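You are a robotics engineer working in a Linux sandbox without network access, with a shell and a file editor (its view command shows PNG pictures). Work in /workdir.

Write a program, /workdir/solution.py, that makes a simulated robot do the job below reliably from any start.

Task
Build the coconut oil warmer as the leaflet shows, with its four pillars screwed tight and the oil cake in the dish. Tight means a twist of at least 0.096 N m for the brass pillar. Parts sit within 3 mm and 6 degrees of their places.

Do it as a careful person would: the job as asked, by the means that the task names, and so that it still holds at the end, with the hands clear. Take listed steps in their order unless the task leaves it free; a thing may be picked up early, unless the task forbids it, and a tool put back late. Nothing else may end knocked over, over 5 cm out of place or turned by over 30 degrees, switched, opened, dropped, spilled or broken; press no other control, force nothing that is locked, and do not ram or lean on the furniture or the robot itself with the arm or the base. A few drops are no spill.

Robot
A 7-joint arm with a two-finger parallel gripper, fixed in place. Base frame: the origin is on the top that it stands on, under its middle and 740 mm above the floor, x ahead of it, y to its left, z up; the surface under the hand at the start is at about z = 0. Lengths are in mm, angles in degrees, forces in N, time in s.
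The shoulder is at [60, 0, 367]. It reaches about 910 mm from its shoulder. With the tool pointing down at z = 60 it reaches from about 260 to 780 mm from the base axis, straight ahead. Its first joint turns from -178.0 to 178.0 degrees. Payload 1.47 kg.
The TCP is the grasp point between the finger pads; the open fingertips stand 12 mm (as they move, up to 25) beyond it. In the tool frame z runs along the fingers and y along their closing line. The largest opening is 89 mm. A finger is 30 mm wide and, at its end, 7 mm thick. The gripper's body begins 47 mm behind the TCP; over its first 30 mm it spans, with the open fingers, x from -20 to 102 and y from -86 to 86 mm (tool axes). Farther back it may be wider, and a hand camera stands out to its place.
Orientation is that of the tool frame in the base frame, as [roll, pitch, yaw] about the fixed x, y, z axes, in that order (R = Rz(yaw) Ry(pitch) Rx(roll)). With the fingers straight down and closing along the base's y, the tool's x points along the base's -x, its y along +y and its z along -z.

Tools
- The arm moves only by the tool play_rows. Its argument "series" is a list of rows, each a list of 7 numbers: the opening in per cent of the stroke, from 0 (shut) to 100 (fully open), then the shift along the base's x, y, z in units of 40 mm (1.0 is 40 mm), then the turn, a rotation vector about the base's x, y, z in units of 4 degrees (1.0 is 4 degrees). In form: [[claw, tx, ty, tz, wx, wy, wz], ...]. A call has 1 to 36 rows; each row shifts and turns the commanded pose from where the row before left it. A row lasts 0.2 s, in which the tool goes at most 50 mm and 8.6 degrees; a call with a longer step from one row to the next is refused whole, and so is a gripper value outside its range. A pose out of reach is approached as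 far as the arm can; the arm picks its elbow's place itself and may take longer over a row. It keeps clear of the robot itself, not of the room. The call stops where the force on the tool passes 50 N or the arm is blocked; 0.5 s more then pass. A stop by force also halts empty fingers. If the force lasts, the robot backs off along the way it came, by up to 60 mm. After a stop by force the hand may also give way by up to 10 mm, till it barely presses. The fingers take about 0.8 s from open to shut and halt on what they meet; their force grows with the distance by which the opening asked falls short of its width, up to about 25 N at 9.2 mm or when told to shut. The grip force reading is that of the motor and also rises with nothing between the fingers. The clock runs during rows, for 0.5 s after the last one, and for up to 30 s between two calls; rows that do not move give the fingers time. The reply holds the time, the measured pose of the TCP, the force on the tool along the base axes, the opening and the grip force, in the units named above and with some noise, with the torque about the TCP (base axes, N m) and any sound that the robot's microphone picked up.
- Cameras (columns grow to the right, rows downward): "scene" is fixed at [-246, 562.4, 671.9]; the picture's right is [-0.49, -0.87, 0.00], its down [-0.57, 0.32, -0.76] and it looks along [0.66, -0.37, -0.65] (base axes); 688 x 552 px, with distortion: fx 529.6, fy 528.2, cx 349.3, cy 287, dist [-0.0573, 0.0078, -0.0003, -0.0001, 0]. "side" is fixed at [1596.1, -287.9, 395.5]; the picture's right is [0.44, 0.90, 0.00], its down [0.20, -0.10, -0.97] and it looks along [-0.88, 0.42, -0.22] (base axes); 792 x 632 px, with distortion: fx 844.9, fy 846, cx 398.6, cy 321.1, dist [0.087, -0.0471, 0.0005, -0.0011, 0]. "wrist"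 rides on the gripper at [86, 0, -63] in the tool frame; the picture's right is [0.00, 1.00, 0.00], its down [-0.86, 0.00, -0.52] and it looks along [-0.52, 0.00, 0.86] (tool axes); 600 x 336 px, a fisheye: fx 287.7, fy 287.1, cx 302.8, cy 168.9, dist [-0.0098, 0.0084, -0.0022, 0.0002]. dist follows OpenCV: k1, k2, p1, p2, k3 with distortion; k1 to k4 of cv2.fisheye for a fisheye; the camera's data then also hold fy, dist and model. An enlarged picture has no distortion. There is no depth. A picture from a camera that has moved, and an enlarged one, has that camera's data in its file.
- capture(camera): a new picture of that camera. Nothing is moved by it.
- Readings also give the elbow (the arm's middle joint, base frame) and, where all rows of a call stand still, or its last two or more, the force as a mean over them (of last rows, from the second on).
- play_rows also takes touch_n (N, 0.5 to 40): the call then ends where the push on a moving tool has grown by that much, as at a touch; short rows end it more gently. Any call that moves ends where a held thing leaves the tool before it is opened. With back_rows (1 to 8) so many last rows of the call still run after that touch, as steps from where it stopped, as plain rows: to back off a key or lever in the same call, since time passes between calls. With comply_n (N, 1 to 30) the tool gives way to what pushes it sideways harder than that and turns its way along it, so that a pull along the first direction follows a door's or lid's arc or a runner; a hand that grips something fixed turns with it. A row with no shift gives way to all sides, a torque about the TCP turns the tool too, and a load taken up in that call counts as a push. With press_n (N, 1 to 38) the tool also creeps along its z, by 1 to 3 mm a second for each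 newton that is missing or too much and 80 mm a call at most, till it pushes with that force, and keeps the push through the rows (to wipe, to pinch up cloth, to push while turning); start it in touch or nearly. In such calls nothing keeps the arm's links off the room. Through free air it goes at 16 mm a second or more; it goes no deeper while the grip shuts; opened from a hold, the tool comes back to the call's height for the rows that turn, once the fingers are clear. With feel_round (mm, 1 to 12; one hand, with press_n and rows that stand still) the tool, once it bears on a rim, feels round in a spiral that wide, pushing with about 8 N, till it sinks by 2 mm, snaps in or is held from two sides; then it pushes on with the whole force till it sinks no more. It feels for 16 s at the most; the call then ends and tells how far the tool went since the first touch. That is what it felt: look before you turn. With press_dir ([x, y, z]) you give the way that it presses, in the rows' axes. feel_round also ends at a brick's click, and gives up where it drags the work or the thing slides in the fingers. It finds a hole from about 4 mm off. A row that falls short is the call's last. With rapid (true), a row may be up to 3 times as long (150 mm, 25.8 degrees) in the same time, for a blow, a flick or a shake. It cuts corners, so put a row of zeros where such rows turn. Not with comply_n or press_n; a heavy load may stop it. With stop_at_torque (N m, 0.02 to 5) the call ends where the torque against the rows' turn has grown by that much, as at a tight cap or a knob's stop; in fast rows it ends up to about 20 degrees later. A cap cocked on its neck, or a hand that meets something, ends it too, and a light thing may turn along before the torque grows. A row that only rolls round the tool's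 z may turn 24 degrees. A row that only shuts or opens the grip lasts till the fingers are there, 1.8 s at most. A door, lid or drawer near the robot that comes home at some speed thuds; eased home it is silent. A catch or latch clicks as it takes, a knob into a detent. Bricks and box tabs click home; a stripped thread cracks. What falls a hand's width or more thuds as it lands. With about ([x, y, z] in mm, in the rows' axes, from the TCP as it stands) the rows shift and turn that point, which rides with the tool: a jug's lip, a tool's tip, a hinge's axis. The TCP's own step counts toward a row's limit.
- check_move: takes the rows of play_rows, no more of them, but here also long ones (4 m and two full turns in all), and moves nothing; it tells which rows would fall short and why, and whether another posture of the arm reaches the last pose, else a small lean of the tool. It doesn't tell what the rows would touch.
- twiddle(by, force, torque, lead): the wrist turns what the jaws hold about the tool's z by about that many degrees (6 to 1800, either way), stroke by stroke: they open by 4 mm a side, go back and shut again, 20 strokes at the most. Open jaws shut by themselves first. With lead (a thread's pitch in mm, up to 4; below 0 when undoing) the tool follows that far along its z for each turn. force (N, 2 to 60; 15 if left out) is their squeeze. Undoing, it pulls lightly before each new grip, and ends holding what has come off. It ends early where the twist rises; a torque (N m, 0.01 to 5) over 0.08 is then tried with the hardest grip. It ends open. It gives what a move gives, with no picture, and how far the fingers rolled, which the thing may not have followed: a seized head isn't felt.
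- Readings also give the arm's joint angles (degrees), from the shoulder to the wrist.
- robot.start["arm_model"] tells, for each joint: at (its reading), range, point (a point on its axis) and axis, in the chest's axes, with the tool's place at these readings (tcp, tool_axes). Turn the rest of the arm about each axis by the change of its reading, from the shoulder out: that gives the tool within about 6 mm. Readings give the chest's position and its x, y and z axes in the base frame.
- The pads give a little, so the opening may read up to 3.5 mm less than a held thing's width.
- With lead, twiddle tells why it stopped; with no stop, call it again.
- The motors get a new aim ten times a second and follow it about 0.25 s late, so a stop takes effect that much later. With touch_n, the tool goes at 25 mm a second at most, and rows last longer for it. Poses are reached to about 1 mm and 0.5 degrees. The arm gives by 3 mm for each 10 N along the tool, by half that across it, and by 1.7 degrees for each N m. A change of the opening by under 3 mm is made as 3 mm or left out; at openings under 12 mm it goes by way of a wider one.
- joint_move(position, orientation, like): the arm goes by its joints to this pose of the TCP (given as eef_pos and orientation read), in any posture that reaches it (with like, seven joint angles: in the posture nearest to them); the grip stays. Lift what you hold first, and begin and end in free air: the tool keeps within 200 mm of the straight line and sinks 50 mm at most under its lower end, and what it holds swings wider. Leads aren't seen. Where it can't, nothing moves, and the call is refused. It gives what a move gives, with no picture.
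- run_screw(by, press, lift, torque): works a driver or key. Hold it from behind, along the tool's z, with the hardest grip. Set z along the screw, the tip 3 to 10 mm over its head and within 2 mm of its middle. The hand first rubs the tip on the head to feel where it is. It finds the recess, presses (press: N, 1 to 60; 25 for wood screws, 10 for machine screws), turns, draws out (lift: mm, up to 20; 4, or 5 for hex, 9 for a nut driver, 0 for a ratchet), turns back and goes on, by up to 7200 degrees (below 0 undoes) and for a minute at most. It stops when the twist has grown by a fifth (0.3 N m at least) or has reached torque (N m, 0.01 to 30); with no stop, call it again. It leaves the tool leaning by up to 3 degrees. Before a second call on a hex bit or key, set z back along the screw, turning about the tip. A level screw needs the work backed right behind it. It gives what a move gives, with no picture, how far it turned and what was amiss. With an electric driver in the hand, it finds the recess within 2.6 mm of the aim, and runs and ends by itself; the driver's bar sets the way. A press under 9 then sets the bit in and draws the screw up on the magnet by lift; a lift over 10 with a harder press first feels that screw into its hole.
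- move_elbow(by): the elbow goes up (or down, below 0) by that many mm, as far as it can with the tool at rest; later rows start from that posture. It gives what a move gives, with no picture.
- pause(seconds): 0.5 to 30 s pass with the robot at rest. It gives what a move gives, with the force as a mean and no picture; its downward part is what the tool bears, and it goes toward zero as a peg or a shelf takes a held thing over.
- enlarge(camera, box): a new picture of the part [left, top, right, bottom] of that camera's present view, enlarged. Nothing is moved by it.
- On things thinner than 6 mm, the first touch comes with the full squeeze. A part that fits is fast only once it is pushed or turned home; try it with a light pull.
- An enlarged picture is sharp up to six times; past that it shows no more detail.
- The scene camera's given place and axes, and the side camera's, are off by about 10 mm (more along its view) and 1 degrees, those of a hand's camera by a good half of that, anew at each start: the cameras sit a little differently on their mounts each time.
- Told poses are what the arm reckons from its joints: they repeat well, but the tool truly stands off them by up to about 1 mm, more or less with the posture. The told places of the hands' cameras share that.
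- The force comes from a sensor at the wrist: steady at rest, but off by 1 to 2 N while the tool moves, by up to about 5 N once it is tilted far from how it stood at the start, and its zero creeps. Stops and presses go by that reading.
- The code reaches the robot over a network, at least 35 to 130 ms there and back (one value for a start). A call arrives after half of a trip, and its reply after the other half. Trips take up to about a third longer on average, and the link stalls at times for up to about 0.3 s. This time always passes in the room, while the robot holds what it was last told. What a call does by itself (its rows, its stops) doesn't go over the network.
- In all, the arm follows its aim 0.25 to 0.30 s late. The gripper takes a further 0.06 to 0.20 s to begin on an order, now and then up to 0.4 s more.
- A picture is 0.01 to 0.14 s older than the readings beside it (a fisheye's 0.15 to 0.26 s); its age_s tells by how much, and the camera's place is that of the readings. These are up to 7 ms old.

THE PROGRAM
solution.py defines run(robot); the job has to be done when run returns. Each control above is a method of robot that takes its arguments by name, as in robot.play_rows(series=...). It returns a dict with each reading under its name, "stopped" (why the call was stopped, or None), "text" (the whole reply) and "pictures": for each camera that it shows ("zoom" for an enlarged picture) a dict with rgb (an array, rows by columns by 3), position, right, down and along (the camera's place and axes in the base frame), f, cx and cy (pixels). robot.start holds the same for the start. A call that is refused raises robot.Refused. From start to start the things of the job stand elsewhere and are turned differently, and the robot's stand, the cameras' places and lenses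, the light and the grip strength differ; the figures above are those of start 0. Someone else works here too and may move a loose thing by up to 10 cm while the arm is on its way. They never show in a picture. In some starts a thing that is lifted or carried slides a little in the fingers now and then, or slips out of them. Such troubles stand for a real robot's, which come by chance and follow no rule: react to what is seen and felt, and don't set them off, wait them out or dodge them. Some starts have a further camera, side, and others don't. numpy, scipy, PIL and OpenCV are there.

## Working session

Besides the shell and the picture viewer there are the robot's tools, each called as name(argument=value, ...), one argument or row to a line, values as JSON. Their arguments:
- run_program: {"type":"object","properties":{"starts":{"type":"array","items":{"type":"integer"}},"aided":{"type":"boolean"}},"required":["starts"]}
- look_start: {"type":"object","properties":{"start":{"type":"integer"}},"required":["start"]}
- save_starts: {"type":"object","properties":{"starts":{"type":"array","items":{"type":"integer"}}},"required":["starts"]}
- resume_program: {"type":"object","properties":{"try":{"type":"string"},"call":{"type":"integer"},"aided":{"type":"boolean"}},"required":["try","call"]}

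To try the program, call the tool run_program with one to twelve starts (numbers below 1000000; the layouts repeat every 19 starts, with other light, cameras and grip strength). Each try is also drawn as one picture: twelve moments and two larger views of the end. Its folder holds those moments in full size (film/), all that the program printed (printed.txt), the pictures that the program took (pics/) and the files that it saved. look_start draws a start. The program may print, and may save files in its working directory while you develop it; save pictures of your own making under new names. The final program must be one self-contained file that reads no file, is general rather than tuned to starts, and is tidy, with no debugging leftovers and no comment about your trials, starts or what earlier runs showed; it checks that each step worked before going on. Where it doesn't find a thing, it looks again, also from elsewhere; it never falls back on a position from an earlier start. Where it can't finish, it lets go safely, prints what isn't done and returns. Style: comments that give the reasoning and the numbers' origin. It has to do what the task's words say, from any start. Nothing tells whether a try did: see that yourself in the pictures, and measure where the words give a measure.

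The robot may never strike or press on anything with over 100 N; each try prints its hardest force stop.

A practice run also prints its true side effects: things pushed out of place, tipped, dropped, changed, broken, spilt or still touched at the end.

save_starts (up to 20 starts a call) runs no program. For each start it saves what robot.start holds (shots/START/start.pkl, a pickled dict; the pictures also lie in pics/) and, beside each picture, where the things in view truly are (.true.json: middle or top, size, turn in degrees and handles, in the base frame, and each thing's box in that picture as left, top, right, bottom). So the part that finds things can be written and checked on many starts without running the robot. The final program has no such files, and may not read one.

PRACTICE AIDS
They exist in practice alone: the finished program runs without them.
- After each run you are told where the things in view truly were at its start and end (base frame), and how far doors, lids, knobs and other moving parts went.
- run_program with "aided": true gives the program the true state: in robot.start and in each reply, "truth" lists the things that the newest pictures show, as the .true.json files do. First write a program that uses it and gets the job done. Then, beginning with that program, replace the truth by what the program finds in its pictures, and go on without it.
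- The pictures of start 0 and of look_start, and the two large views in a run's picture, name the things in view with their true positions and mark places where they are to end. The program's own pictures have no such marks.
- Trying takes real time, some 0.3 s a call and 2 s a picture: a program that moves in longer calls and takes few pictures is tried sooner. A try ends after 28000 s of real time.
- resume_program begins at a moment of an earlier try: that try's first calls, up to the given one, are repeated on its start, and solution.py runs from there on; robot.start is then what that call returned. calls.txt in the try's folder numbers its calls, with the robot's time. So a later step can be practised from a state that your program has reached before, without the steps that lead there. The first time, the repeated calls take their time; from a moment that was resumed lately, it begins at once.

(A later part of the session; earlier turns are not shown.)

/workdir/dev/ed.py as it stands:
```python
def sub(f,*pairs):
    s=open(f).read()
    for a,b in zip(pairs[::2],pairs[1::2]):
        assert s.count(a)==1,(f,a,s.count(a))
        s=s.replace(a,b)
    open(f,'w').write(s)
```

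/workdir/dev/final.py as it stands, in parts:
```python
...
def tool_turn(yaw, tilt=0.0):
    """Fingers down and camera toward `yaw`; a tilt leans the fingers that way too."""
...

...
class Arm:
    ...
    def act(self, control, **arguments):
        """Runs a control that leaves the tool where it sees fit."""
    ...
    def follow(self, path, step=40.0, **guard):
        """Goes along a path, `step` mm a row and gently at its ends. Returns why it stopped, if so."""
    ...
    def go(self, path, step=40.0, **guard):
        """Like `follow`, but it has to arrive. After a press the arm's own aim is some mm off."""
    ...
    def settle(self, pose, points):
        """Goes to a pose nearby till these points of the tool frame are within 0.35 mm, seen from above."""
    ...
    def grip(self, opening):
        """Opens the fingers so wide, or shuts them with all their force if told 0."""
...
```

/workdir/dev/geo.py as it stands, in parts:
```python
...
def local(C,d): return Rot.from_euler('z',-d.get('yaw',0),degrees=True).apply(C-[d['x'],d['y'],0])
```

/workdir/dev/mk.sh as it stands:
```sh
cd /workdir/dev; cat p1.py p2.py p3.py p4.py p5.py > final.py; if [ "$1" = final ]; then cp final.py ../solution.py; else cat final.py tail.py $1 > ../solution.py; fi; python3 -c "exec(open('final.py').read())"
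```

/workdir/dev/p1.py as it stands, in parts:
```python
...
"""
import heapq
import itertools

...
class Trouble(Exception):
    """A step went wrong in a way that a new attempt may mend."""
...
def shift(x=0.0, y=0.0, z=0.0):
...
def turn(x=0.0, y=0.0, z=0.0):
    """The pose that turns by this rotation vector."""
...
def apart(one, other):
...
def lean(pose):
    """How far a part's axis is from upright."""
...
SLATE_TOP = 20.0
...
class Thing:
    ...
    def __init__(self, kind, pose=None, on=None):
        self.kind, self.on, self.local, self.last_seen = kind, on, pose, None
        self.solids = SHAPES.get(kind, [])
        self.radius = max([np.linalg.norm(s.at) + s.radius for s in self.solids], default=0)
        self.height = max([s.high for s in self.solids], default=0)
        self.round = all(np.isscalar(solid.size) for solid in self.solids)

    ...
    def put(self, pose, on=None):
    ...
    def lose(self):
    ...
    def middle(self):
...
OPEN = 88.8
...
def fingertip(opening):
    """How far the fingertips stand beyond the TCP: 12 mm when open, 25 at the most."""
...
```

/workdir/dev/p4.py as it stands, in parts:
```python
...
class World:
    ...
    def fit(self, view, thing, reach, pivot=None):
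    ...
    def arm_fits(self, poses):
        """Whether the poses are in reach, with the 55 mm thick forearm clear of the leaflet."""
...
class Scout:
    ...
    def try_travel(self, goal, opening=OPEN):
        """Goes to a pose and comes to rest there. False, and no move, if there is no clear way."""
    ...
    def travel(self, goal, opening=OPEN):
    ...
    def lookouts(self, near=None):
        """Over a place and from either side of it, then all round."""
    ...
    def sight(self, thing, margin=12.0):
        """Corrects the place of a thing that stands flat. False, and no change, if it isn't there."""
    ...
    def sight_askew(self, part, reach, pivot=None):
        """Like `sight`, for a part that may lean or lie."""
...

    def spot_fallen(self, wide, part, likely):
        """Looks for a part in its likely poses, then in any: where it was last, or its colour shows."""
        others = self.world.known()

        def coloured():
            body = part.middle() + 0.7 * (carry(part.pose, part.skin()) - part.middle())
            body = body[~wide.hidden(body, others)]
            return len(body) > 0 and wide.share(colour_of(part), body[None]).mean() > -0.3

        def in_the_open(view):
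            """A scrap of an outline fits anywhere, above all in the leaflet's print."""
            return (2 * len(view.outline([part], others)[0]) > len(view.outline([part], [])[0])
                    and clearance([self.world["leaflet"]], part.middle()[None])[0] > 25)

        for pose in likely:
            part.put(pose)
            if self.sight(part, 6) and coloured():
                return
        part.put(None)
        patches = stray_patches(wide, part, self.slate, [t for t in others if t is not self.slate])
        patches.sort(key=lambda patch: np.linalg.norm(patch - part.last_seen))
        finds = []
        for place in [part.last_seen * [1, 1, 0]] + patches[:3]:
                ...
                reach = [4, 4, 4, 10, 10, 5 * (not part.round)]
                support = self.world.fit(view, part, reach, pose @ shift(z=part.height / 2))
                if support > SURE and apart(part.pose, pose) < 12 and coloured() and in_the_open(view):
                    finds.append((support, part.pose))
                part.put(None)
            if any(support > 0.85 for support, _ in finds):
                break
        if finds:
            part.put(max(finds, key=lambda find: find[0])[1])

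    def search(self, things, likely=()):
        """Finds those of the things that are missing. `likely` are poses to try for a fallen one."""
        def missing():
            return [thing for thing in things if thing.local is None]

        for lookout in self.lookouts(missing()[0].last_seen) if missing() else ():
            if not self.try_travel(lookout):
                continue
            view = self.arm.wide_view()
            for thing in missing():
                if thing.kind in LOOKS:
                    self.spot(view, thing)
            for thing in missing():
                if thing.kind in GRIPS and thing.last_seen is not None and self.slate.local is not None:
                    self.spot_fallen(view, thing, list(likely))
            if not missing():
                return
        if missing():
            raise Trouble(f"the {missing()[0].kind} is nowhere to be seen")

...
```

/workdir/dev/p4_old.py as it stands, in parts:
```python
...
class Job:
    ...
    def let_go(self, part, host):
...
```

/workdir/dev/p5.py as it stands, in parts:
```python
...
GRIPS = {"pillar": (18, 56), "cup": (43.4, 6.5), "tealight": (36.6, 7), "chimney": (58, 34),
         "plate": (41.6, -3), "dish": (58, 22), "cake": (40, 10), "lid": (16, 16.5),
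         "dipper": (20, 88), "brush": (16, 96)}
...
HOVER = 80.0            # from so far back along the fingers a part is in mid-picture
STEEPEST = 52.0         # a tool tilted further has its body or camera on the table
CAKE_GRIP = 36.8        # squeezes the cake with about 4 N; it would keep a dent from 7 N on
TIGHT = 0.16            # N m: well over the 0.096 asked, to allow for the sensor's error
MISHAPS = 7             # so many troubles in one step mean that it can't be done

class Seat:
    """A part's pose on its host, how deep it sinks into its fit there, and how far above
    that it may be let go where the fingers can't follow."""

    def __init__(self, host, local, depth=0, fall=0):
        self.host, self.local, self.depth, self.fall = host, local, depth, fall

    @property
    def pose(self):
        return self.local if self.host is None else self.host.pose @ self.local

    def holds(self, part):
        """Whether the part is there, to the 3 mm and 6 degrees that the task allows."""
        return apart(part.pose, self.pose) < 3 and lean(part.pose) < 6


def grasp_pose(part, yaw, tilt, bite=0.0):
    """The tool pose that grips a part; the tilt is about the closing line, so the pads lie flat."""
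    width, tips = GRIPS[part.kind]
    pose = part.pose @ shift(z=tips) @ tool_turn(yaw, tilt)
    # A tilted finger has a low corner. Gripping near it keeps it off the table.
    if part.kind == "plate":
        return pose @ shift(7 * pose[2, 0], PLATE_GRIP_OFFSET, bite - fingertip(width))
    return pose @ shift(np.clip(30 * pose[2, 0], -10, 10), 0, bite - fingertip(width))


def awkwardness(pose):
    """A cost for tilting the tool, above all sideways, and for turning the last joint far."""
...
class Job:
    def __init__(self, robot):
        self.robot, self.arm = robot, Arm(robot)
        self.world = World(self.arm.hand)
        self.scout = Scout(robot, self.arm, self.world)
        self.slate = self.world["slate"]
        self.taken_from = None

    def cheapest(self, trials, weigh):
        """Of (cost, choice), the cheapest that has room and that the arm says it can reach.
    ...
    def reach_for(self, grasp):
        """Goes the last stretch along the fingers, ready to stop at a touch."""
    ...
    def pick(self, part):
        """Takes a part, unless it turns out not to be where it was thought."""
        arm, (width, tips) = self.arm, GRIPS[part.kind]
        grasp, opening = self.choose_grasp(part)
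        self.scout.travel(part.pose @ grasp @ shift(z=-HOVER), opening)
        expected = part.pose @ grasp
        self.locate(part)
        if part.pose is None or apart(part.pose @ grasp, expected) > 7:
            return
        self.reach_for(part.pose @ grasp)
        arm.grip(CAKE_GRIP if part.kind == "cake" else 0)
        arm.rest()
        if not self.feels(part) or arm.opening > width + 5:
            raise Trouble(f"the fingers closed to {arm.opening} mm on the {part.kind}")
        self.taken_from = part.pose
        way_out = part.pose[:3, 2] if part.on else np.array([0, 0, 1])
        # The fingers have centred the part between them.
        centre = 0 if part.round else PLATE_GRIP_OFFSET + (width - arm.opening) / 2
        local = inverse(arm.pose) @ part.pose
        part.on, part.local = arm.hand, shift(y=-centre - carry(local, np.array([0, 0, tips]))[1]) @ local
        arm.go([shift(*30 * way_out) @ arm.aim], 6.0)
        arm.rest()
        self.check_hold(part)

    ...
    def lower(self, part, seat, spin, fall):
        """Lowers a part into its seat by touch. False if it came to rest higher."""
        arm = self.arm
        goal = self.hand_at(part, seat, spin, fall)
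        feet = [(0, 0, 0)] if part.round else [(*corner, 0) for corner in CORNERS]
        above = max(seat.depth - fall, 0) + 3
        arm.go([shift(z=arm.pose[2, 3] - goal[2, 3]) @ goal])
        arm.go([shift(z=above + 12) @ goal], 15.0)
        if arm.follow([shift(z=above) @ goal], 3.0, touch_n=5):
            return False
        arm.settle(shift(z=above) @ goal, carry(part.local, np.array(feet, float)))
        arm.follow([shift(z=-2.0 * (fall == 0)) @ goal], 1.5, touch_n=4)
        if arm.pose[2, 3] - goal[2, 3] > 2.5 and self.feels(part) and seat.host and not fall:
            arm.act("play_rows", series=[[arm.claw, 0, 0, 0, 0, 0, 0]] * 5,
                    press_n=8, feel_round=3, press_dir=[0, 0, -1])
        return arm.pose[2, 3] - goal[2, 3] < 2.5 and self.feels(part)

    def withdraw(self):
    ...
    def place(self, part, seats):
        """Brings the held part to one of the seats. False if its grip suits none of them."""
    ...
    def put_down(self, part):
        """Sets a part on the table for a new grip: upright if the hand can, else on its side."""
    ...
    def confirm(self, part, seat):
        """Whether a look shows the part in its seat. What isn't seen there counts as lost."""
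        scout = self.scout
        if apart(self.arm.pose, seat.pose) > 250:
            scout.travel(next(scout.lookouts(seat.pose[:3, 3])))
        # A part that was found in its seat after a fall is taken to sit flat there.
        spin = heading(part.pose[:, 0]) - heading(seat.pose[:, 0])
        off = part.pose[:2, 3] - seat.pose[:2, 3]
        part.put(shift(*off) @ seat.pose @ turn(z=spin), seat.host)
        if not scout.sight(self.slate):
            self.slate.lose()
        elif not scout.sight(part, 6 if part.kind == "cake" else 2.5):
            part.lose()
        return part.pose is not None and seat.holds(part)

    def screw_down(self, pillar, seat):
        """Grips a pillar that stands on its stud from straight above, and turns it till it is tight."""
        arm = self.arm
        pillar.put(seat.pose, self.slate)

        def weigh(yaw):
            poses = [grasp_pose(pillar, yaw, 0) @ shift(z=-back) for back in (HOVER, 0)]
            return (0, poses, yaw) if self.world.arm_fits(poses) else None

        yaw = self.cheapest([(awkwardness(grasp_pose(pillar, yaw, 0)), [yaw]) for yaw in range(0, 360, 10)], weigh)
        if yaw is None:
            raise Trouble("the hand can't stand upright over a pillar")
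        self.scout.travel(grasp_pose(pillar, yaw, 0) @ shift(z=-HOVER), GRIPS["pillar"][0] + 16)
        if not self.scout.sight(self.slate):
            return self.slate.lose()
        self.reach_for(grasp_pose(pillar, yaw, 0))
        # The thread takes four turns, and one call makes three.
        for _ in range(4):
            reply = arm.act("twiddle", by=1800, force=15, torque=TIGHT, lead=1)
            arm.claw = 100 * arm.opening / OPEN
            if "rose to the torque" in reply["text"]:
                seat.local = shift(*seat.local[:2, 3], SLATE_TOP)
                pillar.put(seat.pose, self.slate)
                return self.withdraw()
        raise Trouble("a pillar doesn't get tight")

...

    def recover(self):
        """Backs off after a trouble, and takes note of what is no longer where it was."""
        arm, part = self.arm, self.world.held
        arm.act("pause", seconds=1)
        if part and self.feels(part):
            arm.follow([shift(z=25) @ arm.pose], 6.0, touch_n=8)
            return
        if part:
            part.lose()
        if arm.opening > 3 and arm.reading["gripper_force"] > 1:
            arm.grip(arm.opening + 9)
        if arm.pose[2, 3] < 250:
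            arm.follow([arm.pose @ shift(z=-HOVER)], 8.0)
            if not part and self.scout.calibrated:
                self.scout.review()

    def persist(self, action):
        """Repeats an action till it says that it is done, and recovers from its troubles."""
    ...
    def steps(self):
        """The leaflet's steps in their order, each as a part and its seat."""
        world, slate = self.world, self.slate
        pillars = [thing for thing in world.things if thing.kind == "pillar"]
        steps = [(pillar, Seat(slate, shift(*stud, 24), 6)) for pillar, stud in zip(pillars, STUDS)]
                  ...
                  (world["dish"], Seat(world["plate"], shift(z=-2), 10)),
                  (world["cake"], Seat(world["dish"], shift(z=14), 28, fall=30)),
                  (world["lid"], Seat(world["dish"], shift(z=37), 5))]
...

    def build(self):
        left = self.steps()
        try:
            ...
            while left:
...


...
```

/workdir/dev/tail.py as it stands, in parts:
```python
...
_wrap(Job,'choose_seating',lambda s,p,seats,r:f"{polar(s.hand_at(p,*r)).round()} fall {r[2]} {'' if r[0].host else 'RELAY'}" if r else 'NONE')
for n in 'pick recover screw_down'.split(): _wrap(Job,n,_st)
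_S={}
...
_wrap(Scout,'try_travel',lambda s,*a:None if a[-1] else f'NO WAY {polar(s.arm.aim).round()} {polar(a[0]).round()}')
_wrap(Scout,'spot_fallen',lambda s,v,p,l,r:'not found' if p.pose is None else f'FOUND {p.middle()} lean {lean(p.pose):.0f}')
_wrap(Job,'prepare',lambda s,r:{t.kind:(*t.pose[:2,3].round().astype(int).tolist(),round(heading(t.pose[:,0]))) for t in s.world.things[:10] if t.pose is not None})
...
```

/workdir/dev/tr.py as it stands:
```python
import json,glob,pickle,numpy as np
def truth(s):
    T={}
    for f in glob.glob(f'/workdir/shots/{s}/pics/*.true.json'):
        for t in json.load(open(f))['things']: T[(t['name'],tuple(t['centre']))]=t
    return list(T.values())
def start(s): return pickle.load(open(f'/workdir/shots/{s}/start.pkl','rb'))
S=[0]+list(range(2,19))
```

View /workdir/v/a.png

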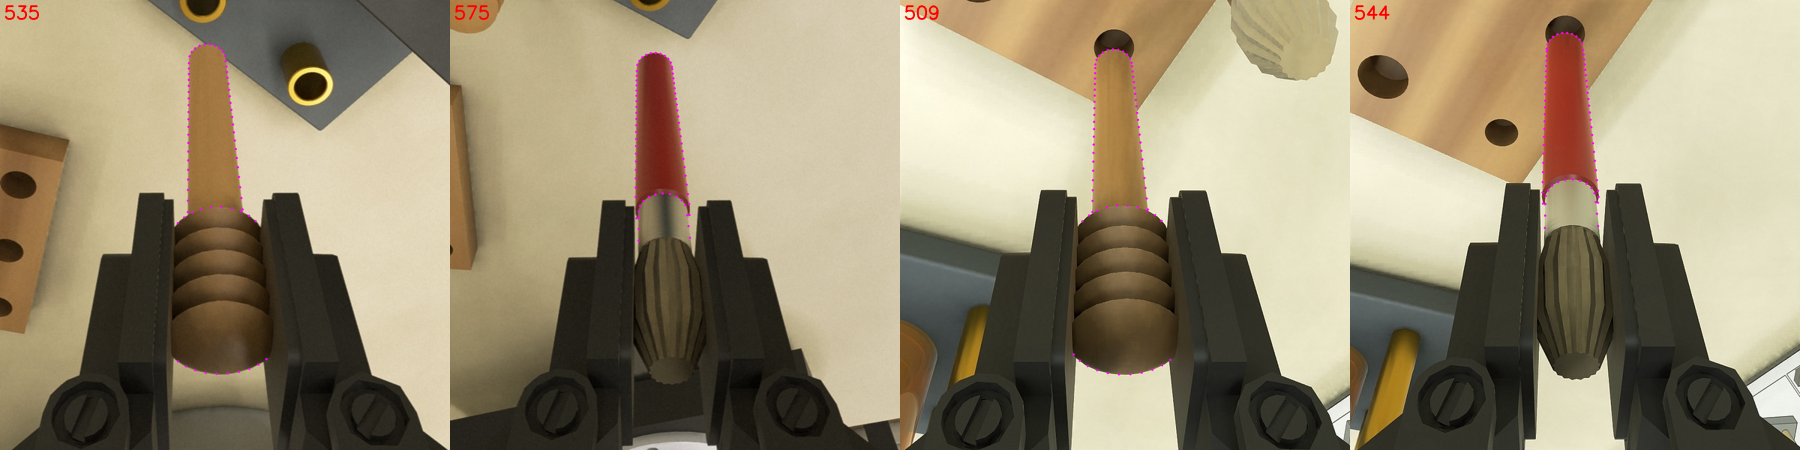

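```bash
cd /workdir/dev; python3 - <<'EOF'
from ed import sub
sub('p1.py','import heapq\n','import contextlib\nimport heapq\n',
'''        self.kind, self.on, self.local, self.last_seen = kind, on, pose, None
''','''        self.kind, self.on, self.local = kind, on, pose
        self.last_seen, self.likely = None, []      # where to look for it, should it get lost
''')
sub('p4.py','''    def spot_fallen(self, wide, part, likely):''','''    def spot_fallen(self, wide, part):''',
'for pose in likely:','for pose in part.likely:',
'''    def search(self, things, likely=()):
        """Finds those of the things that are missing. `likely` are poses to try for a fallen one."""
''','''    def search(self, things):
        """Finds those of the things that are missing."""
''','self.spot_fallen(view, thing, list(likely))','self.spot_fallen(view, thing)',
'''            part.put(max(finds, key=lambda find: find[0])[1])
''','''            part.put(max(finds, key=lambda find: find[0])[1])
            if part.kind in ("chimney", "cake") and lean(part.pose) > 90:       # alike at both ends
                part.put(part.pose @ shift(z=part.height) @ turn(x=180))
''')
s=open('p5.py').read()
a=s.index('class Seat:'); b=s.index('def grasp_pose')
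s=s[:a]+'''class Seat:
    """A part's pose on its host, or on the table if there is none.

    The part sinks by `depth` into its fit. Where the fingers can't follow, it may be let go
    up to `fall` higher. It counts as there within `play`, and the task's 6 degrees.
    """

    def __init__(self, host, local, depth=0, fall=0, play=3):
        self.host, self.local, self.depth, self.fall, self.play = host, local, depth, fall, play

    @property
    def pose(self):
        return self.local if self.host is None else self.host.pose @ self.local

    def holds(self, part):
        return apart(part.pose, self.pose) < self.play and lean(part.pose) < 6


'''+s[b:]
a=s.index('    def screw_down'); b=s.index('    def recover')
s=s[:a]+'''    def stand_over(self, place, opening):
        """Hovers with the tool upright over a place on the slate. Returns its turn there."""
        def weigh(attitude):
            poses = [shift(*place + [0, 0, up]) @ attitude for up in (HOVER, 0)]
            return (0, poses, attitude) if self.world.arm_fits(poses) else None

        attitudes = [tool_turn(yaw) for yaw in range(0, 360, 10)]
        attitude = self.cheapest([(awkwardness(shift(*place) @ a), [a]) for a in attitudes], weigh)
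        if attitude is None:
            raise Trouble("the hand can't stand upright over the slate")
        self.scout.travel(shift(*place + [0, 0, HOVER]) @ attitude, opening)
        if not self.scout.sight(self.slate):
            self.slate.lose()
            raise Trouble("the slate has been moved")
        return attitude

    def screw_down(self, pillar, seat):
        """Grips a pillar that stands on its stud, and turns it till it is tight."""
        arm = self.arm
        pillar.put(seat.pose, self.slate)
        attitude = self.stand_over(grasp_pose(pillar, 0, 0)[:3, 3], GRIPS["pillar"][0] + 16)
        self.reach_for(shift(*grasp_pose(pillar, 0, 0)[:3, 3]) @ attitude)
        # The thread takes four turns, and one call makes three.
        for _ in range(4):
            reply = arm.act("twiddle", by=1800, force=15, torque=TIGHT, lead=1)
            arm.claw = 100 * arm.opening / OPEN
            if "rose to the torque" in reply["text"]:
                seat.local = shift(*seat.local[:2, 3], SLATE_TOP)
                pillar.put(seat.pose, self.slate)
                return self.withdraw()
        raise Trouble("a pillar doesn't get tight")

    def centre_cake(self, cake, seat):
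        """The cake may land up to 5 mm off the dish's middle. Shut fingertips slide it there."""
        arm, top = self.arm, [0, 0, 18 + fingertip(0)]
        attitude = self.stand_over(cake.pose[:3, 3] + top, 0)
        touch = shift(*cake.pose[:3, 3] + top) @ attitude
        arm.go([shift(z=20) @ touch], 15.0)
        if not arm.follow([shift(z=4) @ touch], 3.0, touch_n=4):
            arm.settle(shift(z=4) @ touch, np.zeros((1, 3)))
            arm.follow([shift(z=-3) @ touch], 0.6, touch_n=2)
        if abs(arm.pose[2, 3] - touch[2, 3]) > 2:
            raise Trouble("the fingers didn't come down on the cake")
        # Half a mm deeper they press with about 3 N, and the cake goes with them.
        pressed = shift(z=-0.5) @ arm.pose
        arm.go([pressed, shift(*seat.pose[:2, 3] - cake.pose[:2, 3]) @ pressed], 1.0)
        cake.put(seat.pose, seat.host)
        self.withdraw()

    # ---- the steps

    def advance(self, part, seat):
        """Does what comes next for a part. True once it is seen where it belongs."""
        self.scout.search([thing for thing in self.world.things if thing.kind != "rest"])
        if part is self.world.held:
            part.likely[1:] = [seat.pose]
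            if not self.place(part, [seat]):
                self.put_down(part)
        elif not seat.holds(part):
            self.pick(part)
        elif not self.confirm(part, seat):
            return False
        elif part.kind == "pillar" and seat.local[2, 3] > SLATE_TOP:
            self.screw_down(part, seat)
        elif part.kind == "cake" and apart(part.pose, seat.pose) > 1.8:
            self.centre_cake(part, seat)
        else:
            return True
        return False

'''+s[b:]
a=s.index('    def build')
s=s[:a]+'''    def let_go(self):
        """Sets down what is in the hand: on a bare spot, or else right where it is."""
        arm, world = self.arm, self.world
        with contextlib.suppress(Trouble, self.robot.Refused):
            if world.held:
                self.put_down(world.held)
        if world.held:
            arm.follow([shift(z=-arm.pose[2, 3]) @ arm.pose], 5.0, touch_n=4)
            arm.grip(arm.opening + 9)
            arm.follow([arm.pose @ shift(z=-HOVER)], 8.0)

    def build(self):
        left = self.steps()
        # At the end the parts that lie on top are checked once more, from well clear of them.
        on_top = left[-3:]
        try:
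            self.persist(self.prepare)
            while left:
                self.persist(lambda: self.advance(*left[0]))
                left.pop(0)
            left = on_top
            while left:
                self.scout.try_travel(shift(z=60) @ self.arm.aim)
                self.persist(lambda: self.advance(*left[0]))
                left.pop(0)
        except (Trouble, self.robot.Refused) as trouble:
            self.let_go()
            print(f"Stopped, because {trouble}. Not done:", ", ".join(part.kind for part, _ in left))


def run(robot):
    Job(robot).build()
'''
s=s.replace('''            left = on_top
            while left:
                self.scout.try_travel(shift(z=60) @ self.arm.aim)
''','''            left = on_top
            self.scout.try_travel(next(self.scout.lookouts(self.slate.pose[:3, 3])))
            while left:
''')
open('p5.py','w').write(s)
sub('p5.py','''        self.taken_from = None
''','','''        self.taken_from = part.pose
''','''        part.likely = [part.pose]
''','''        elif not scout.sight(part, 6 if part.kind == "cake" else 2.5):
''','''        elif not scout.sight(part, seat.play):
''','28, fall=30)','28, fall=30, play=7)',
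'''        arm.follow([shift(z=-2.0 * (fall == 0)) @ goal], 1.5, touch_n=4)
''','''        if not arm.follow([shift(z=-4.0 * (fall == 0)) @ goal], 1.5, touch_n=4) and not fall:
            return False
''','''        """Lowers a part into its seat by touch. False if it came to rest higher."""''','''        """Lowers a part into its seat by touch. False if it meets something higher, or nothing."""''',
'''        if apart(self.arm.pose, seat.pose) > 250:
''','''        if apart(self.arm.pose, seat.pose) > 200:
''',
'''CAKE_GRIP = 36.8        # squeezes the cake with about 4 N; it would keep a dent from 7 N on
''','''CAKE_GRIP = 37.5        # holds the cake with 2 to 3 N, well under the 7 N that might dent it
''')
sub('tail.py',"lambda s,v,p,l,r:'not found'","lambda s,v,p,r:'not found'","'pick recover screw_down'","'pick recover screw_down centre_cake let_go'")
EOF
sh mk.sh; grep -h "pick cake" ../runs/01[67]*/log.txt | awk '{print $(NF-3),$(NF-2)}' | tr '\n' ';'
```

```text
w38.5 g2.1;w39.1 g2.2;w38.8 g18.0;w38.9 g18.1;w38.8 g16.8;w38.9 g2.8;w38.7 g17.5;
```

```bash
cd /workdir/dev; python3 - <<'EOF'
from ed import sub
sub('p5.py','seat.pose) > 200:','seat.pose) > 250:',
'''        elif not scout.sight(part, seat.play):
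            part.lose()
''','''        elif part.height > 80:      # the slender parts lean as far as their fit allows
            if not scout.sight_askew(part, [1.5, 1.5, 0, 4, 4, 0], part.pose):
                part.lose()
        elif not scout.sight(part, seat.play):
            part.lose()
''')
EOF
sh mk.sh; python3 t5.py 9 0 | cut -c1-200
```

```text
9: pil pil pil pil cup teaf2 chi pla(t5,y22) dis cakf18 lid dip bru 89 8s
0: pil pil pil pil cup teaf2 chi(t40,y-0) pla dis(t5,y1) cakf18 lid(t20,y0) dip bru 89 7s
```

run_program(
  starts=[0,12,9,20,23,27],
)

```text
start 0: the program ran to its end; ended at 1183 s after 661 calls; force stops 0; side effects: none; picture: runs/019_start0/film.png
truly, at the start (base frame, mm): slate base middle [425.0, 219.0, 23.0], turned -92.0 degrees; candle cup middle [275.0, 182.0, 7.0], turned 93.0 degrees; tealight middle [553.0, 68.0, 9.0], turned 138.0 degrees; glass chimney middle [842.0, 289.0, 28.0], turned 140.0 degrees; top plate middle [632.0, 302.0, 16.0], turned 3.0 degrees; teal dish middle [268.0, -6.0, 21.0], turned 129.0 degrees; coconut oil cake middle [43.0, 372.0, 9.0], turned -141.0 degrees; teal lid middle [707.0, 434.0, 15.0], turned -36.0 degrees; round brush middle [180.0, 341.0, 69.0], turned 19.0 degrees; oil dipper middle [233.0, 359.0, 63.0], turned 19.0 degrees; brass pillar middle [144.0, 270.0, 50.0], turned 19.0 degrees; brass pillar middle [197.0, 288.0, 50.0], turned 19.0 degrees; brass pillar middle [251.0, 306.0, 50.0], turned 19.0 degrees; brass pillar middle [127.0, 323.0, 50.0], turned 19.0 degrees; plate rest middle [632.0, 302.0, 6.0], turned 3.0 degrees; leaflet middle [336.0, 528.0, 133.0], turned 2.0 degrees
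truly, at the end (base frame, mm): slate base middle [425.0, 218.0, 23.0], turned -92.0 degrees; candle cup middle [427.0, 246.0, 27.0], turned 61.0 degrees; tealight middle [427.0, 245.0, 35.0], turned 147.0 degrees; glass chimney middle [427.0, 246.0, 48.0], turned 158.0 degrees; top plate middle [427.0, 246.0, 102.0], turned -2.0 degrees; teal dish middle [428.0, 246.0, 117.0], turned 167.0 degrees; coconut oil cake middle [428.0, 247.0, 119.0], turned 171.0 degrees; teal lid middle [428.0, 246.0, 147.0], turned -28.0 degrees; round brush middle [456.0, 137.0, 84.0], turned -32.0 degrees; oil dipper middle [388.0, 140.0, 78.0], turned -18.0 degrees; brass pillar middle [471.0, 199.0, 65.0], turned -36.0 degrees; brass pillar middle [379.0, 202.0, 65.0], turned -24.0 degrees; brass pillar middle [382.0, 294.0, 65.0], turned -27.0 degrees; brass pillar middle [474.0, 291.0, 65.0], turned 6.0 degrees; plate rest middle [632.0, 302.0, 6.0], turned 3.0 degrees; parts block middle [188.0, 314.0, 11.0], turned 19.0 degrees
908 pick cake the fingers closed to 47.5 mm on the cak
933 pick cake  6: the held thing left the tool; the co
sim 1182.3 real 1640

start 12: the program ran to its end; ended at 1215 s after 684 calls; force stops 0; side effects: none; picture: runs/019_start12/film.png
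truly, at the start (base frame, mm): slate base middle [542.0, 63.0, 23.0], turned 87.0 degrees; candle cup middle [445.0, 383.0, 7.0], turned 173.0 degrees; tealight middle [149.0, 256.0, 9.0], turned 74.0 degrees; glass chimney middle [285.0, 323.0, 28.0], turned 156.0 degrees; top plate middle [305.0, 66.0, 16.0], turned 159.0 degrees; teal dish middle [868.0, 36.0, 21.0], turned 147.0 degrees; coconut oil cake middle [630.0, 360.0, 9.0], turned 145.0 degrees; teal lid middle [384.0, 233.0, 15.0], turned 171.0 degrees; round brush middle [752.0, 199.0, 69.0], turned -173.0 degrees; oil dipper middle [696.0, 192.0, 63.0], turned -173.0 degrees; brass pillar middle [800.0, 261.0, 50.0], turned -173.0 degrees; brass pillar middle [745.0, 254.0, 50.0], turned -173.0 degrees; brass pillar middle [689.0, 247.0, 50.0], turned -173.0 degrees; brass pillar middle [807.0, 205.0, 50.0], turned -173.0 degrees
truly, at the end (base frame, mm): slate base middle [542.0, 63.0, 23.0], turned 87.0 degrees; candle cup middle [541.0, 36.0, 27.0], turned 142.0 degrees; tealight middle [540.0, 36.0, 35.0], turned 8.0 degrees; glass chimney middle [540.0, 36.0, 48.0], turned 103.0 degrees; top plate middle [541.0, 35.0, 102.0], turned 178.0 degrees; teal dish middle [541.0, 36.0, 117.0], turned 155.0 degrees; coconut oil cake middle [542.0, 35.0, 119.0], turned 87.0 degrees; teal lid middle [541.0, 35.0, 147.0], turned 139.0 degrees; round brush middle [511.0, 144.0, 84.0], turned -173.0 degrees; oil dipper middle [580.0, 141.0, 78.0], turned -174.0 degrees; brass pillar middle [497.0, 84.0, 65.0], turned 177.0 degrees; brass pillar middle [589.0, 79.0, 65.0], turned 137.0 degrees; brass pillar middle [584.0, -13.0, 65.0], turned 107.0 degrees; brass pillar middle [492.0, -8.0, 65.0], turned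 177.0 degrees; plate rest middle [305.0, 66.0, 6.0], turned 159.0 degrees; parts block middle [748.0, 226.0, 11.0], turned -173.0 degrees
938 pick cake the fingers closed to 38.1 mm on the cak
sim 1214.4 real 1689

start 9: the program ran to its end; ended at 1453 s after 908 calls; force stops 0; side effects: none; picture: runs/019_start9/film.png
truly, at the start (base frame, mm): slate base middle [426.0, 304.0, 23.0], turned 84.0 degrees; candle cup middle [339.0, 134.0, 7.0], turned -50.0 degrees; tealight middle [28.0, 331.0, 9.0], turned 3.0 degrees; glass chimney middle [262.0, 330.0, 28.0], turned 94.0 degrees; top plate middle [211.0, 149.0, 16.0], turned 147.0 degrees; teal dish middle [752.0, 170.0, 21.0], turned -152.0 degrees; coconut oil cake middle [616.0, 338.0, 9.0], turned -24.0 degrees; teal lid middle [342.0, 29.0, 15.0], turned 83.0 degrees; round brush middle [486.0, 44.0, 69.0], turned -180.0 degrees; oil dipper middle [430.0, 43.0, 63.0], turned -180.0 degrees; brass pillar middle [542.0, 100.0, 50.0], turned -180.0 degrees; brass pillar middle [486.0, 100.0, 50.0], turned -180.0 degrees; brass pillar middle [430.0, 99.0, 50.0], turned -180.0 degrees; brass pillar middle [542.0, 44.0, 50.0], turned -180.0 degrees; leaflet middle [365.0, -124.0, 133.0], turned -180.0 degrees; parts block middle [486.0, 72.0, 11.0], turned -180.0 degrees
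truly, at the end (base frame, mm): slate base middle [426.0, 303.0, 23.0], turned 84.0 degrees; candle cup middle [422.0, 275.0, 27.0], turned -115.0 degrees; tealight middle [422.0, 276.0, 35.0], turned -96.0 degrees; glass chimney middle [422.0, 275.0, 48.0], turned 38.0 degrees; top plate middle [423.0, 275.0, 102.0], turned 84.0 degrees; teal dish middle [423.0, 275.0, 117.0], turned -127.0 degrees; coconut oil cake middle [423.0, 276.0, 119.0], turned -20.0 degrees; teal lid middle [423.0, 275.0, 147.0], turned 137.0 degrees; round brush middle [399.0, 386.0, 84.0], turned -145.0 degrees; oil dipper middle [467.0, 379.0, 78.0], turned -146.0 degrees; brass pillar middle [382.0, 326.0, 65.0], turned -146.0 degrees; brass pillar middle [473.0, 317.0, 65.0], turned 164.0 degrees; brass pillar middle [464.0, 225.0, 65.0], turned 140.0 degrees; brass pillar middle [372.0, 234.0, 65.0], turned -140.0 degrees; plate rest middle [210.0, 149.0, 6.0], turned 148.0 degrees; parts block middle [486.0, 72.0, 11.0], turned -180.0 degrees
689 pick cup the fingers met something on their way d
sim 1452.4 real 2045

start 20: the program ran to its end; ended at 1201 s after 681 calls; force stops 0; side effects: none; picture: runs/019_start20/film.png
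truly, at the start (base frame, mm): slate base middle [356.0, 236.0, 23.0], turned 178.0 degrees; candle cup middle [224.0, 366.0, 7.0], turned 15.0 degrees; tealight middle [394.0, 407.0, 9.0], turned 130.0 degrees; glass chimney middle [413.0, 48.0, 28.0], turned -33.0 degrees; top plate middle [205.0, 65.0, 16.0], turned 177.0 degrees; teal dish middle [829.0, 229.0, 21.0], turned 90.0 degrees; coconut oil cake middle [527.0, 436.0, 9.0], turned -22.0 degrees; teal lid middle [148.0, 296.0, 15.0], turned 172.0 degrees; round brush middle [586.0, 89.0, 69.0], turned -176.0 degrees; oil dipper middle [530.0, 85.0, 63.0], turned -176.0 degrees; brass pillar middle [638.0, 149.0, 50.0], turned -176.0 degrees; brass pillar middle [582.0, 145.0, 50.0], turned -176.0 degrees; brass pillar middle [526.0, 141.0, 50.0], turned -176.0 degrees; brass pillar middle [642.0, 93.0, 50.0], turned -176.0 degrees; leaflet middle [471.0, -131.0, 133.0], turned -180.0 degrees; plate rest middle [205.0, 65.0, 6.0], turned 177.0 degrees
truly, at the end (base frame, mm): slate base middle [354.0, 234.0, 23.0], turned 178.0 degrees; candle cup middle [382.0, 234.0, 27.0], turned -47.0 degrees; tealight middle [382.0, 234.0, 35.0], turned 95.0 degrees; glass chimney middle [383.0, 233.0, 48.0], turned -24.0 degrees; top plate middle [381.0, 233.0, 102.0], turned 88.0 degrees; teal dish middle [382.0, 234.0, 117.0], turned 108.0 degrees; coconut oil cake middle [383.0, 235.0, 119.0], turned -25.0 degrees; teal lid middle [382.0, 234.0, 147.0], turned 141.0 degrees; round brush middle [272.0, 203.0, 84.0], turned -142.0 degrees; oil dipper middle [275.0, 271.0, 78.0], turned -147.0 degrees; brass pillar middle [335.0, 189.0, 65.0], turned -152.0 degrees; brass pillar middle [338.0, 281.0, 65.0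], turned -176.0 degrees; brass pillar middle [430.0, 278.0, 65.0], turned 153.0 degrees; brass pillar middle [426.0, 186.0, 65.0], turned -162.0 degrees
950 pick cake the fingers closed to 38.4 mm on the cak
974 pick cake the fingers closed to 38.4 mm on the cak
sim 1199.7 real 1680

start 23: the program ran to its end; ended at 1787 s after 1007 calls; force stops 0; side effects: none; picture: runs/019_start23/film.png
truly, at the start (base frame, mm): slate base middle [432.0, 81.0, 23.0], turned -80.0 degrees; candle cup middle [405.0, 306.0, 7.0], turned -114.0 degrees; tealight middle [659.0, 28.0, 9.0], turned 88.0 degrees; glass chimney middle [750.0, 264.0, 28.0], turned -159.0 degrees; top plate middle [568.0, 313.0, 16.0], turned 13.0 degrees; teal dish middle [214.0, 327.0, 21.0], turned -124.0 degrees; coconut oil cake middle [87.0, 342.0, 9.0], turned -113.0 degrees; teal lid middle [646.0, 184.0, 15.0], turned -94.0 degrees; round brush middle [242.0, 203.0, 69.0], turned -7.0 degrees; oil dipper middle [297.0, 196.0, 63.0], turned -7.0 degrees; brass pillar middle [179.0, 154.0, 50.0], turned -7.0 degrees; brass pillar middle [235.0, 147.0, 50.0], turned -7.0 degrees; brass pillar middle [290.0, 140.0, 50.0], turned -7.0 degrees; brass pillar middle [186.0, 209.0, 50.0], turned -7.0 degrees; parts block middle [238.0, 175.0, 11.0], turned -7.0 degrees; plate rest middle [568.0, 313.0, 6.0], turned 13.0 degrees
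truly, at the end (base frame, mm): slate base middle [431.0, 81.0, 23.0], turned -80.0 degrees; candle cup middle [425.0, 108.0, 27.0], turned -133.0 degrees; tealight middle [424.0, 108.0, 35.0], turned 108.0 degrees; glass chimney middle [425.0, 109.0, 48.0], turned -159.0 degrees; top plate middle [426.0, 109.0, 102.0], turned 10.0 degrees; teal dish middle [426.0, 108.0, 117.0], turned -167.0 degrees; coconut oil cake middle [424.0, 109.0, 119.0], turned 175.0 degrees; teal lid middle [425.0, 109.0, 147.0], turned -94.0 degrees; round brush middle [622.0, 135.0, 64.0], turned -35.0 degrees; oil dipper middle [412.0, -4.0, 78.0], turned -49.0 degrees; brass pillar middle [479.0, 72.0, 65.0], turned 164.0 degrees; brass pillar middle [389.0, 55.0, 65.0], turned -54.0 degrees; brass pillar middle [372.0, 145.0, 65.0], turned -40.0 degrees; brass pillar middle [463.0, 162.0, 65.0], turned -15.0 degrees; plate rest middle [568.0, 313.0, 6.0], turned 13.0 degrees; parts block middle [238.0, 175.0, 11.0], turned -7.0 degrees
902 pick dish the fingers met something on their way d
987 pick cake the fingers closed to 41.6 mm on the cak
1011 pick cake  3: the held thing left the tool; the co
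1494 advance brush the brush won't go down into its place
1532 advance brush the brush won't go down into its place
1566 advance brush the brush won't go down into its place
1709 advance brush the brush won't go down into its place
Stopped, because it keeps coming out wrong. Not done: brush
sim 1786.6 real 2912

start 27: the program ran to its end; ended at 1189 s after 660 calls; force stops 0; side effects: none; picture: runs/019_start27/film.png
truly, at the start (base frame, mm): slate base middle [377.0, -340.0, 23.0], turned 137.0 degrees; candle cup middle [487.0, -256.0, 7.0], turned -126.0 degrees; tealight middle [242.0, 19.0, 9.0], turned 70.0 degrees; glass chimney middle [362.0, -67.0, 28.0], turned -145.0 degrees; top plate middle [147.0, -187.0, 16.0], turned 135.0 degrees; teal dish middle [346.0, -502.0, 21.0], turned 166.0 degrees; coconut oil cake middle [621.0, -422.0, 9.0], turned 133.0 degrees; teal lid middle [200.0, -405.0, 15.0], turned -16.0 degrees; round brush middle [512.0, -516.0, 69.0], turned 122.0 degrees; oil dipper middle [482.0, -469.0, 63.0], turned 122.0 degrees; brass pillar middle [589.0, -533.0, 50.0], turned 122.0 degrees; brass pillar middle [559.0, -486.0, 50.0], turned 122.0 degrees; brass pillar middle [529.0, -439.0, 50.0], turned 122.0 degrees; brass pillar middle [542.0, -563.0, 50.0], turned 122.0 degrees; leaflet middle [42.0, -528.0, 133.0], turned 129.0 degrees; plate rest middle [147.0, -187.0, 6.0], turned 135.0 degrees
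truly, at the end (base frame, mm): slate base middle [376.0, -340.0, 23.0], turned 136.0 degrees; candle cup middle [397.0, -360.0, 27.0], turned -150.0 degrees; tealight middle [398.0, -359.0, 35.0], turned 16.0 degrees; glass chimney middle [397.0, -360.0, 48.0], turned -178.0 degrees; top plate middle [396.0, -360.0, 102.0], turned 47.0 degrees; teal dish middle [397.0, -361.0, 117.0], turned -178.0 degrees; coconut oil cake middle [397.0, -360.0, 119.0], turned 128.0 degrees; teal lid middle [397.0, -361.0, 147.0], turned 12.0 degrees; round brush middle [295.0, -309.0, 84.0], turned 116.0 degrees; oil dipper middle [342.0, -261.0, 78.0], turned 126.0 degrees; brass pillar middle [332.0, -361.0, 65.0], turned 123.0 degrees; brass pillar middle [395.0, -294.0, 65.0], turned 92.0 degrees; brass pillar middle [462.0, -358.0, 65.0], turned 70.0 degrees; brass pillar middle [398.0, -425.0, 65.0], turned 117.0 degrees; plate rest middle [147.0, -186.0, 6.0], turned 135.0 degrees; leaflet middle [42.0, -528.0, 133.0], turned 129.0 degrees
704 pick cup the fingers closed to 0.0 mm on the cup
sim 1188.2 real 1650
```

```bash
cd /workdir/runs; for s in 0 12 20 23; do echo == $s; sed -n '/advance dish DONE/,/choose_seating cake/p' 019_start$s/log.txt | grep -vE "choose_|DONE" | cut -c8-200; done
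```

```text
== 0
   #431 fit cake 0.85 d [0.21 1.   0.  ] rot [0. 0. 0.] at [ 42.6 372.5   0. ]
   #438 play_rows {} eef_pos: [43.6, 371.9, 34.2] | wrist_force: [0.2, -0.3, 0.2] | width: 38.9 | stopped in row 1: the held thing left the tool; the commanded pose is now the measured one
#439 pick TROUBLE the fingers closed to 47.5 mm on the cake
   #447 fit rack 0.95 d [0.43 0.1  0.  ] rot [0.   0.   0.06] at [188.5 314.7   0. ]
   #448 fit cake 0.87 d [0.53 0.27 0.  ] rot [0. 0. 0.] at [ 43.1 372.8   0. ]
#448 recover [462.  93. 400.  -0.  20.  -0.] w88.8 g0.0 e65 (14s)
   #453 fit cake 0.87 d [-0.21 -0.08  0.  ] rot [0. 0. 0.] at [ 42.9 372.7   0. ]
   #457 play_rows {} eef_pos: [43.4, 372.6, 34.0] | wrist_force: [0.2, -0.1, -0.2] | width: 38.9 | stopped in row 1: the held thing left the tool; the commanded pose is now the measured one
   #459 play_rows {} eef_pos: [43.5, 371.9, 61.9] | wrist_force: [-0.1, -0.8, 0.3] | width: 37.9 | stopped in row 6: the held thing left the tool; the commanded pose is now the measured one
#459 pick TROUBLE a move was stopped: stopped in row 6: the held thing left the tool; the commanded pose is 
#461 recover [373.  93. 142.  -3.   0.  -0.] w37.9 g0.1 e-17 (4s)
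   #467 fit cake 0.87 d [ 2.74 -2.09  0.  ] rot [0. 0. 0.] at [ 42.7 372.9   0. ]
   #472 fit cake 0.87 d [-0.31  0.02  0.  ] rot [0. 0. 0.] at [ 42.4 372.9   0. ]
   #483 fit cake HELD 0.90 d [-0.62  0.42 -0.77] rot [0.29 0.74 0.  ] at [ 43.1 371.7  30.9]
#483 pick cake [373.  93.  64.  -3.   0.   0.] w38.9 g23.7 e-43 (22s)
== 12
   #437 fit cake 1.00 d [ 0.44 -0.93  0.  ] rot [0. 0. 0.] at [631.1 359.9   0. ]
#442 pick TROUBLE the fingers closed to 38.1 mm on the cake
   #448 fit rack 0.95 d [0.01 0.16 0.  ] rot [0.   0.   0.02] at [749.1 226.5   0. ]
   #449 fit cake 0.00 d [0. 0. 0.] rot [0. 0. 0.] at [631.1 359.9   0. ]
#449 recover [580.  32. 400.   0.  31.  -0.] w88.7 g0.0 e-6 (11s)
   #454 fit cake 0.92 d [-1.68 -0.63  0.  ] rot [0. 0. 0.] at [698.3 314.4   0. ]
   #459 fit cake 1.00 d [ 0.6  -0.51  0.  ] rot [0. 0. 0.] at [698.9 313.9   0. ]
   #463 play_rows {} eef_pos: [697.9, 313.7, 34.2] | wrist_force: [-0.8, 0.1, -0.8] | width: 38.8 | stopped in row 1: the held thing left the tool; the commanded pose is now the measured one
   #467 fit cake HELD 0.98 d [-0.26  0.37  0.53] rot [-0.55  0.62  0.  ] at [698.9 312.9  30. ]
#467 pick cake [711.  26.  64.  44.  -0.   0.] w38.8 g2.3 e34 (20s)
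== 20
   #446 fit cake 0.65 d [-0.49 -0.89  0.  ] rot [0. 0. 0.] at [527.  436.9   0. ]
#446 pick cake [640.  43. 113.  -3.  -0.   0.] w56.0 g0.0 e29 (9s)
   #451 fit cake 1.00 d [ 2.07 -2.65  0.  ] rot [0. 0. 0.] at [527.1 437.3   0. ]
   #457 fit cake 0.63 d [ 0.19 -0.45  0.  ] rot [0. 0. 0.] at [527.3 436.9   0. ]
#457 pick cake [640.  43. 114.  -3.   0.   0.] w56.0 g0.0 e42 (7s)
   #462 fit cake 1.00 d [-2.78 -2.35  0.  ] rot [0. 0. 0.] at [527.2 437.6   0. ]
   #468 fit cake 0.68 d [-0.15 -1.    0.  ] rot [0. 0. 0.] at [527.1 436.6   0. ]
#473 pick TROUBLE the fingers closed to 38.4 mm on the cake
   #480 fit cake 1.00 d [0.19 0.53 0.  ] rot [0. 0. 0.] at [527.3 437.2   0. ]
#480 recover [567.  43. 400.   1.  31.  -0.] w88.8 g0.1 e-18 (10s)
   #486 fit cake 0.68 d [ 0.37 -0.34  0.  ] rot [0. 0. 0.] at [527.6 436.8   0. ]
#493 pick TROUBLE the fingers closed to 38.4 mm on the cake
   #500 fit cake 1.00 d [0.2  0.12 0.  ] rot [0. 0. 0.] at [527.8 437.    0. ]
#500 recover [567.  43. 400.   0.  31.  -0.] w88.8 g0.1 e-20 (10s)
   #506 fit cake 0.63 d [-0.29 -0.74  0.  ] rot [0. 0. 0.] at [527.5 436.2   0. ]
#506 pick cake [640.  43. 114.  -3.   0.  -0.] w55.7 g0.0 e57 (6s)
   #511 fit cake 1.00 d [-2.46 -3.04  0.  ] rot [0. 0. 0.] at [527.5 437.    0. ]
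   #517 fit cake 0.68 d [-0.22 -0.96  0.  ] rot [0. 0. 0.] at [527.3 436.    0. ]
   #528 fit cake HELD 0.98 d [-0.98  0.19  0.88] rot [ 0.43  0.32 -0.  ] at [527.1 434.6  28.5]
#528 pick cake [639.  43.  63.  -3.   0.   0.] w38.4 g1.6 e70 (21s)
== 23
   #478 fit cake 0.90 d [0.11 1.07 0.  ] rot [0. 0. 0.] at [ 87.5 342.1   0. ]
   #484 play_rows {} eef_pos: [86.5, 341.4, 33.7] | wrist_force: [0.5, 0.4, 0.5] | width: 38.9 | stopped in row 1: the held thing left the tool; the commanded pose is now the measured one
#485 pick TROUBLE the fingers closed to 41.6 mm on the cake
   #492 fit cake 0.82 d [-0.17 -0.66  0.  ] rot [0. 0. 0.] at [ 87.3 341.4   0. ]
#492 recover [450.  85. 401.   0.  19.  -0.] w88.8 g0.0 e47 (10s)
   #497 fit cake 0.88 d [-0.16  0.85  0.  ] rot [0. 0. 0.] at [ 87.1 342.3   0. ]
   #503 play_rows {} eef_pos: [86.4, 341.0, 47.8] | wrist_force: [0.4, 0.1, -0.4] | width: 37.5 | stopped in row 3: the held thing left the tool; the commanded pose is now the measured one
#503 pick TROUBLE a move was stopped: stopped in row 3: the held thing left the tool; the commanded pose is 
#505 recover [342.  85. 128.   5.   0.  -0.] w37.5 g0.1 e-3 (4s)
   #511 fit cake 0.82 d [2.65 1.92 0.  ] rot [0. 0. 0.] at [ 87.6 341.9   0. ]
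   #516 fit cake 0.88 d [-0.05  0.5   0.  ] rot [0. 0. 0.] at [ 87.6 342.4   0. ]
   #524 fit cake HELD 0.88 d [-1.05  0.36  0.65] rot [ 0.43 -0.26 -0.  ] at [ 87.4 341.7  29. ]
#524 pick cake [344.  85.  63.   5.  -0.   0.] w38.9 g2.5 e-42 (19s)
```

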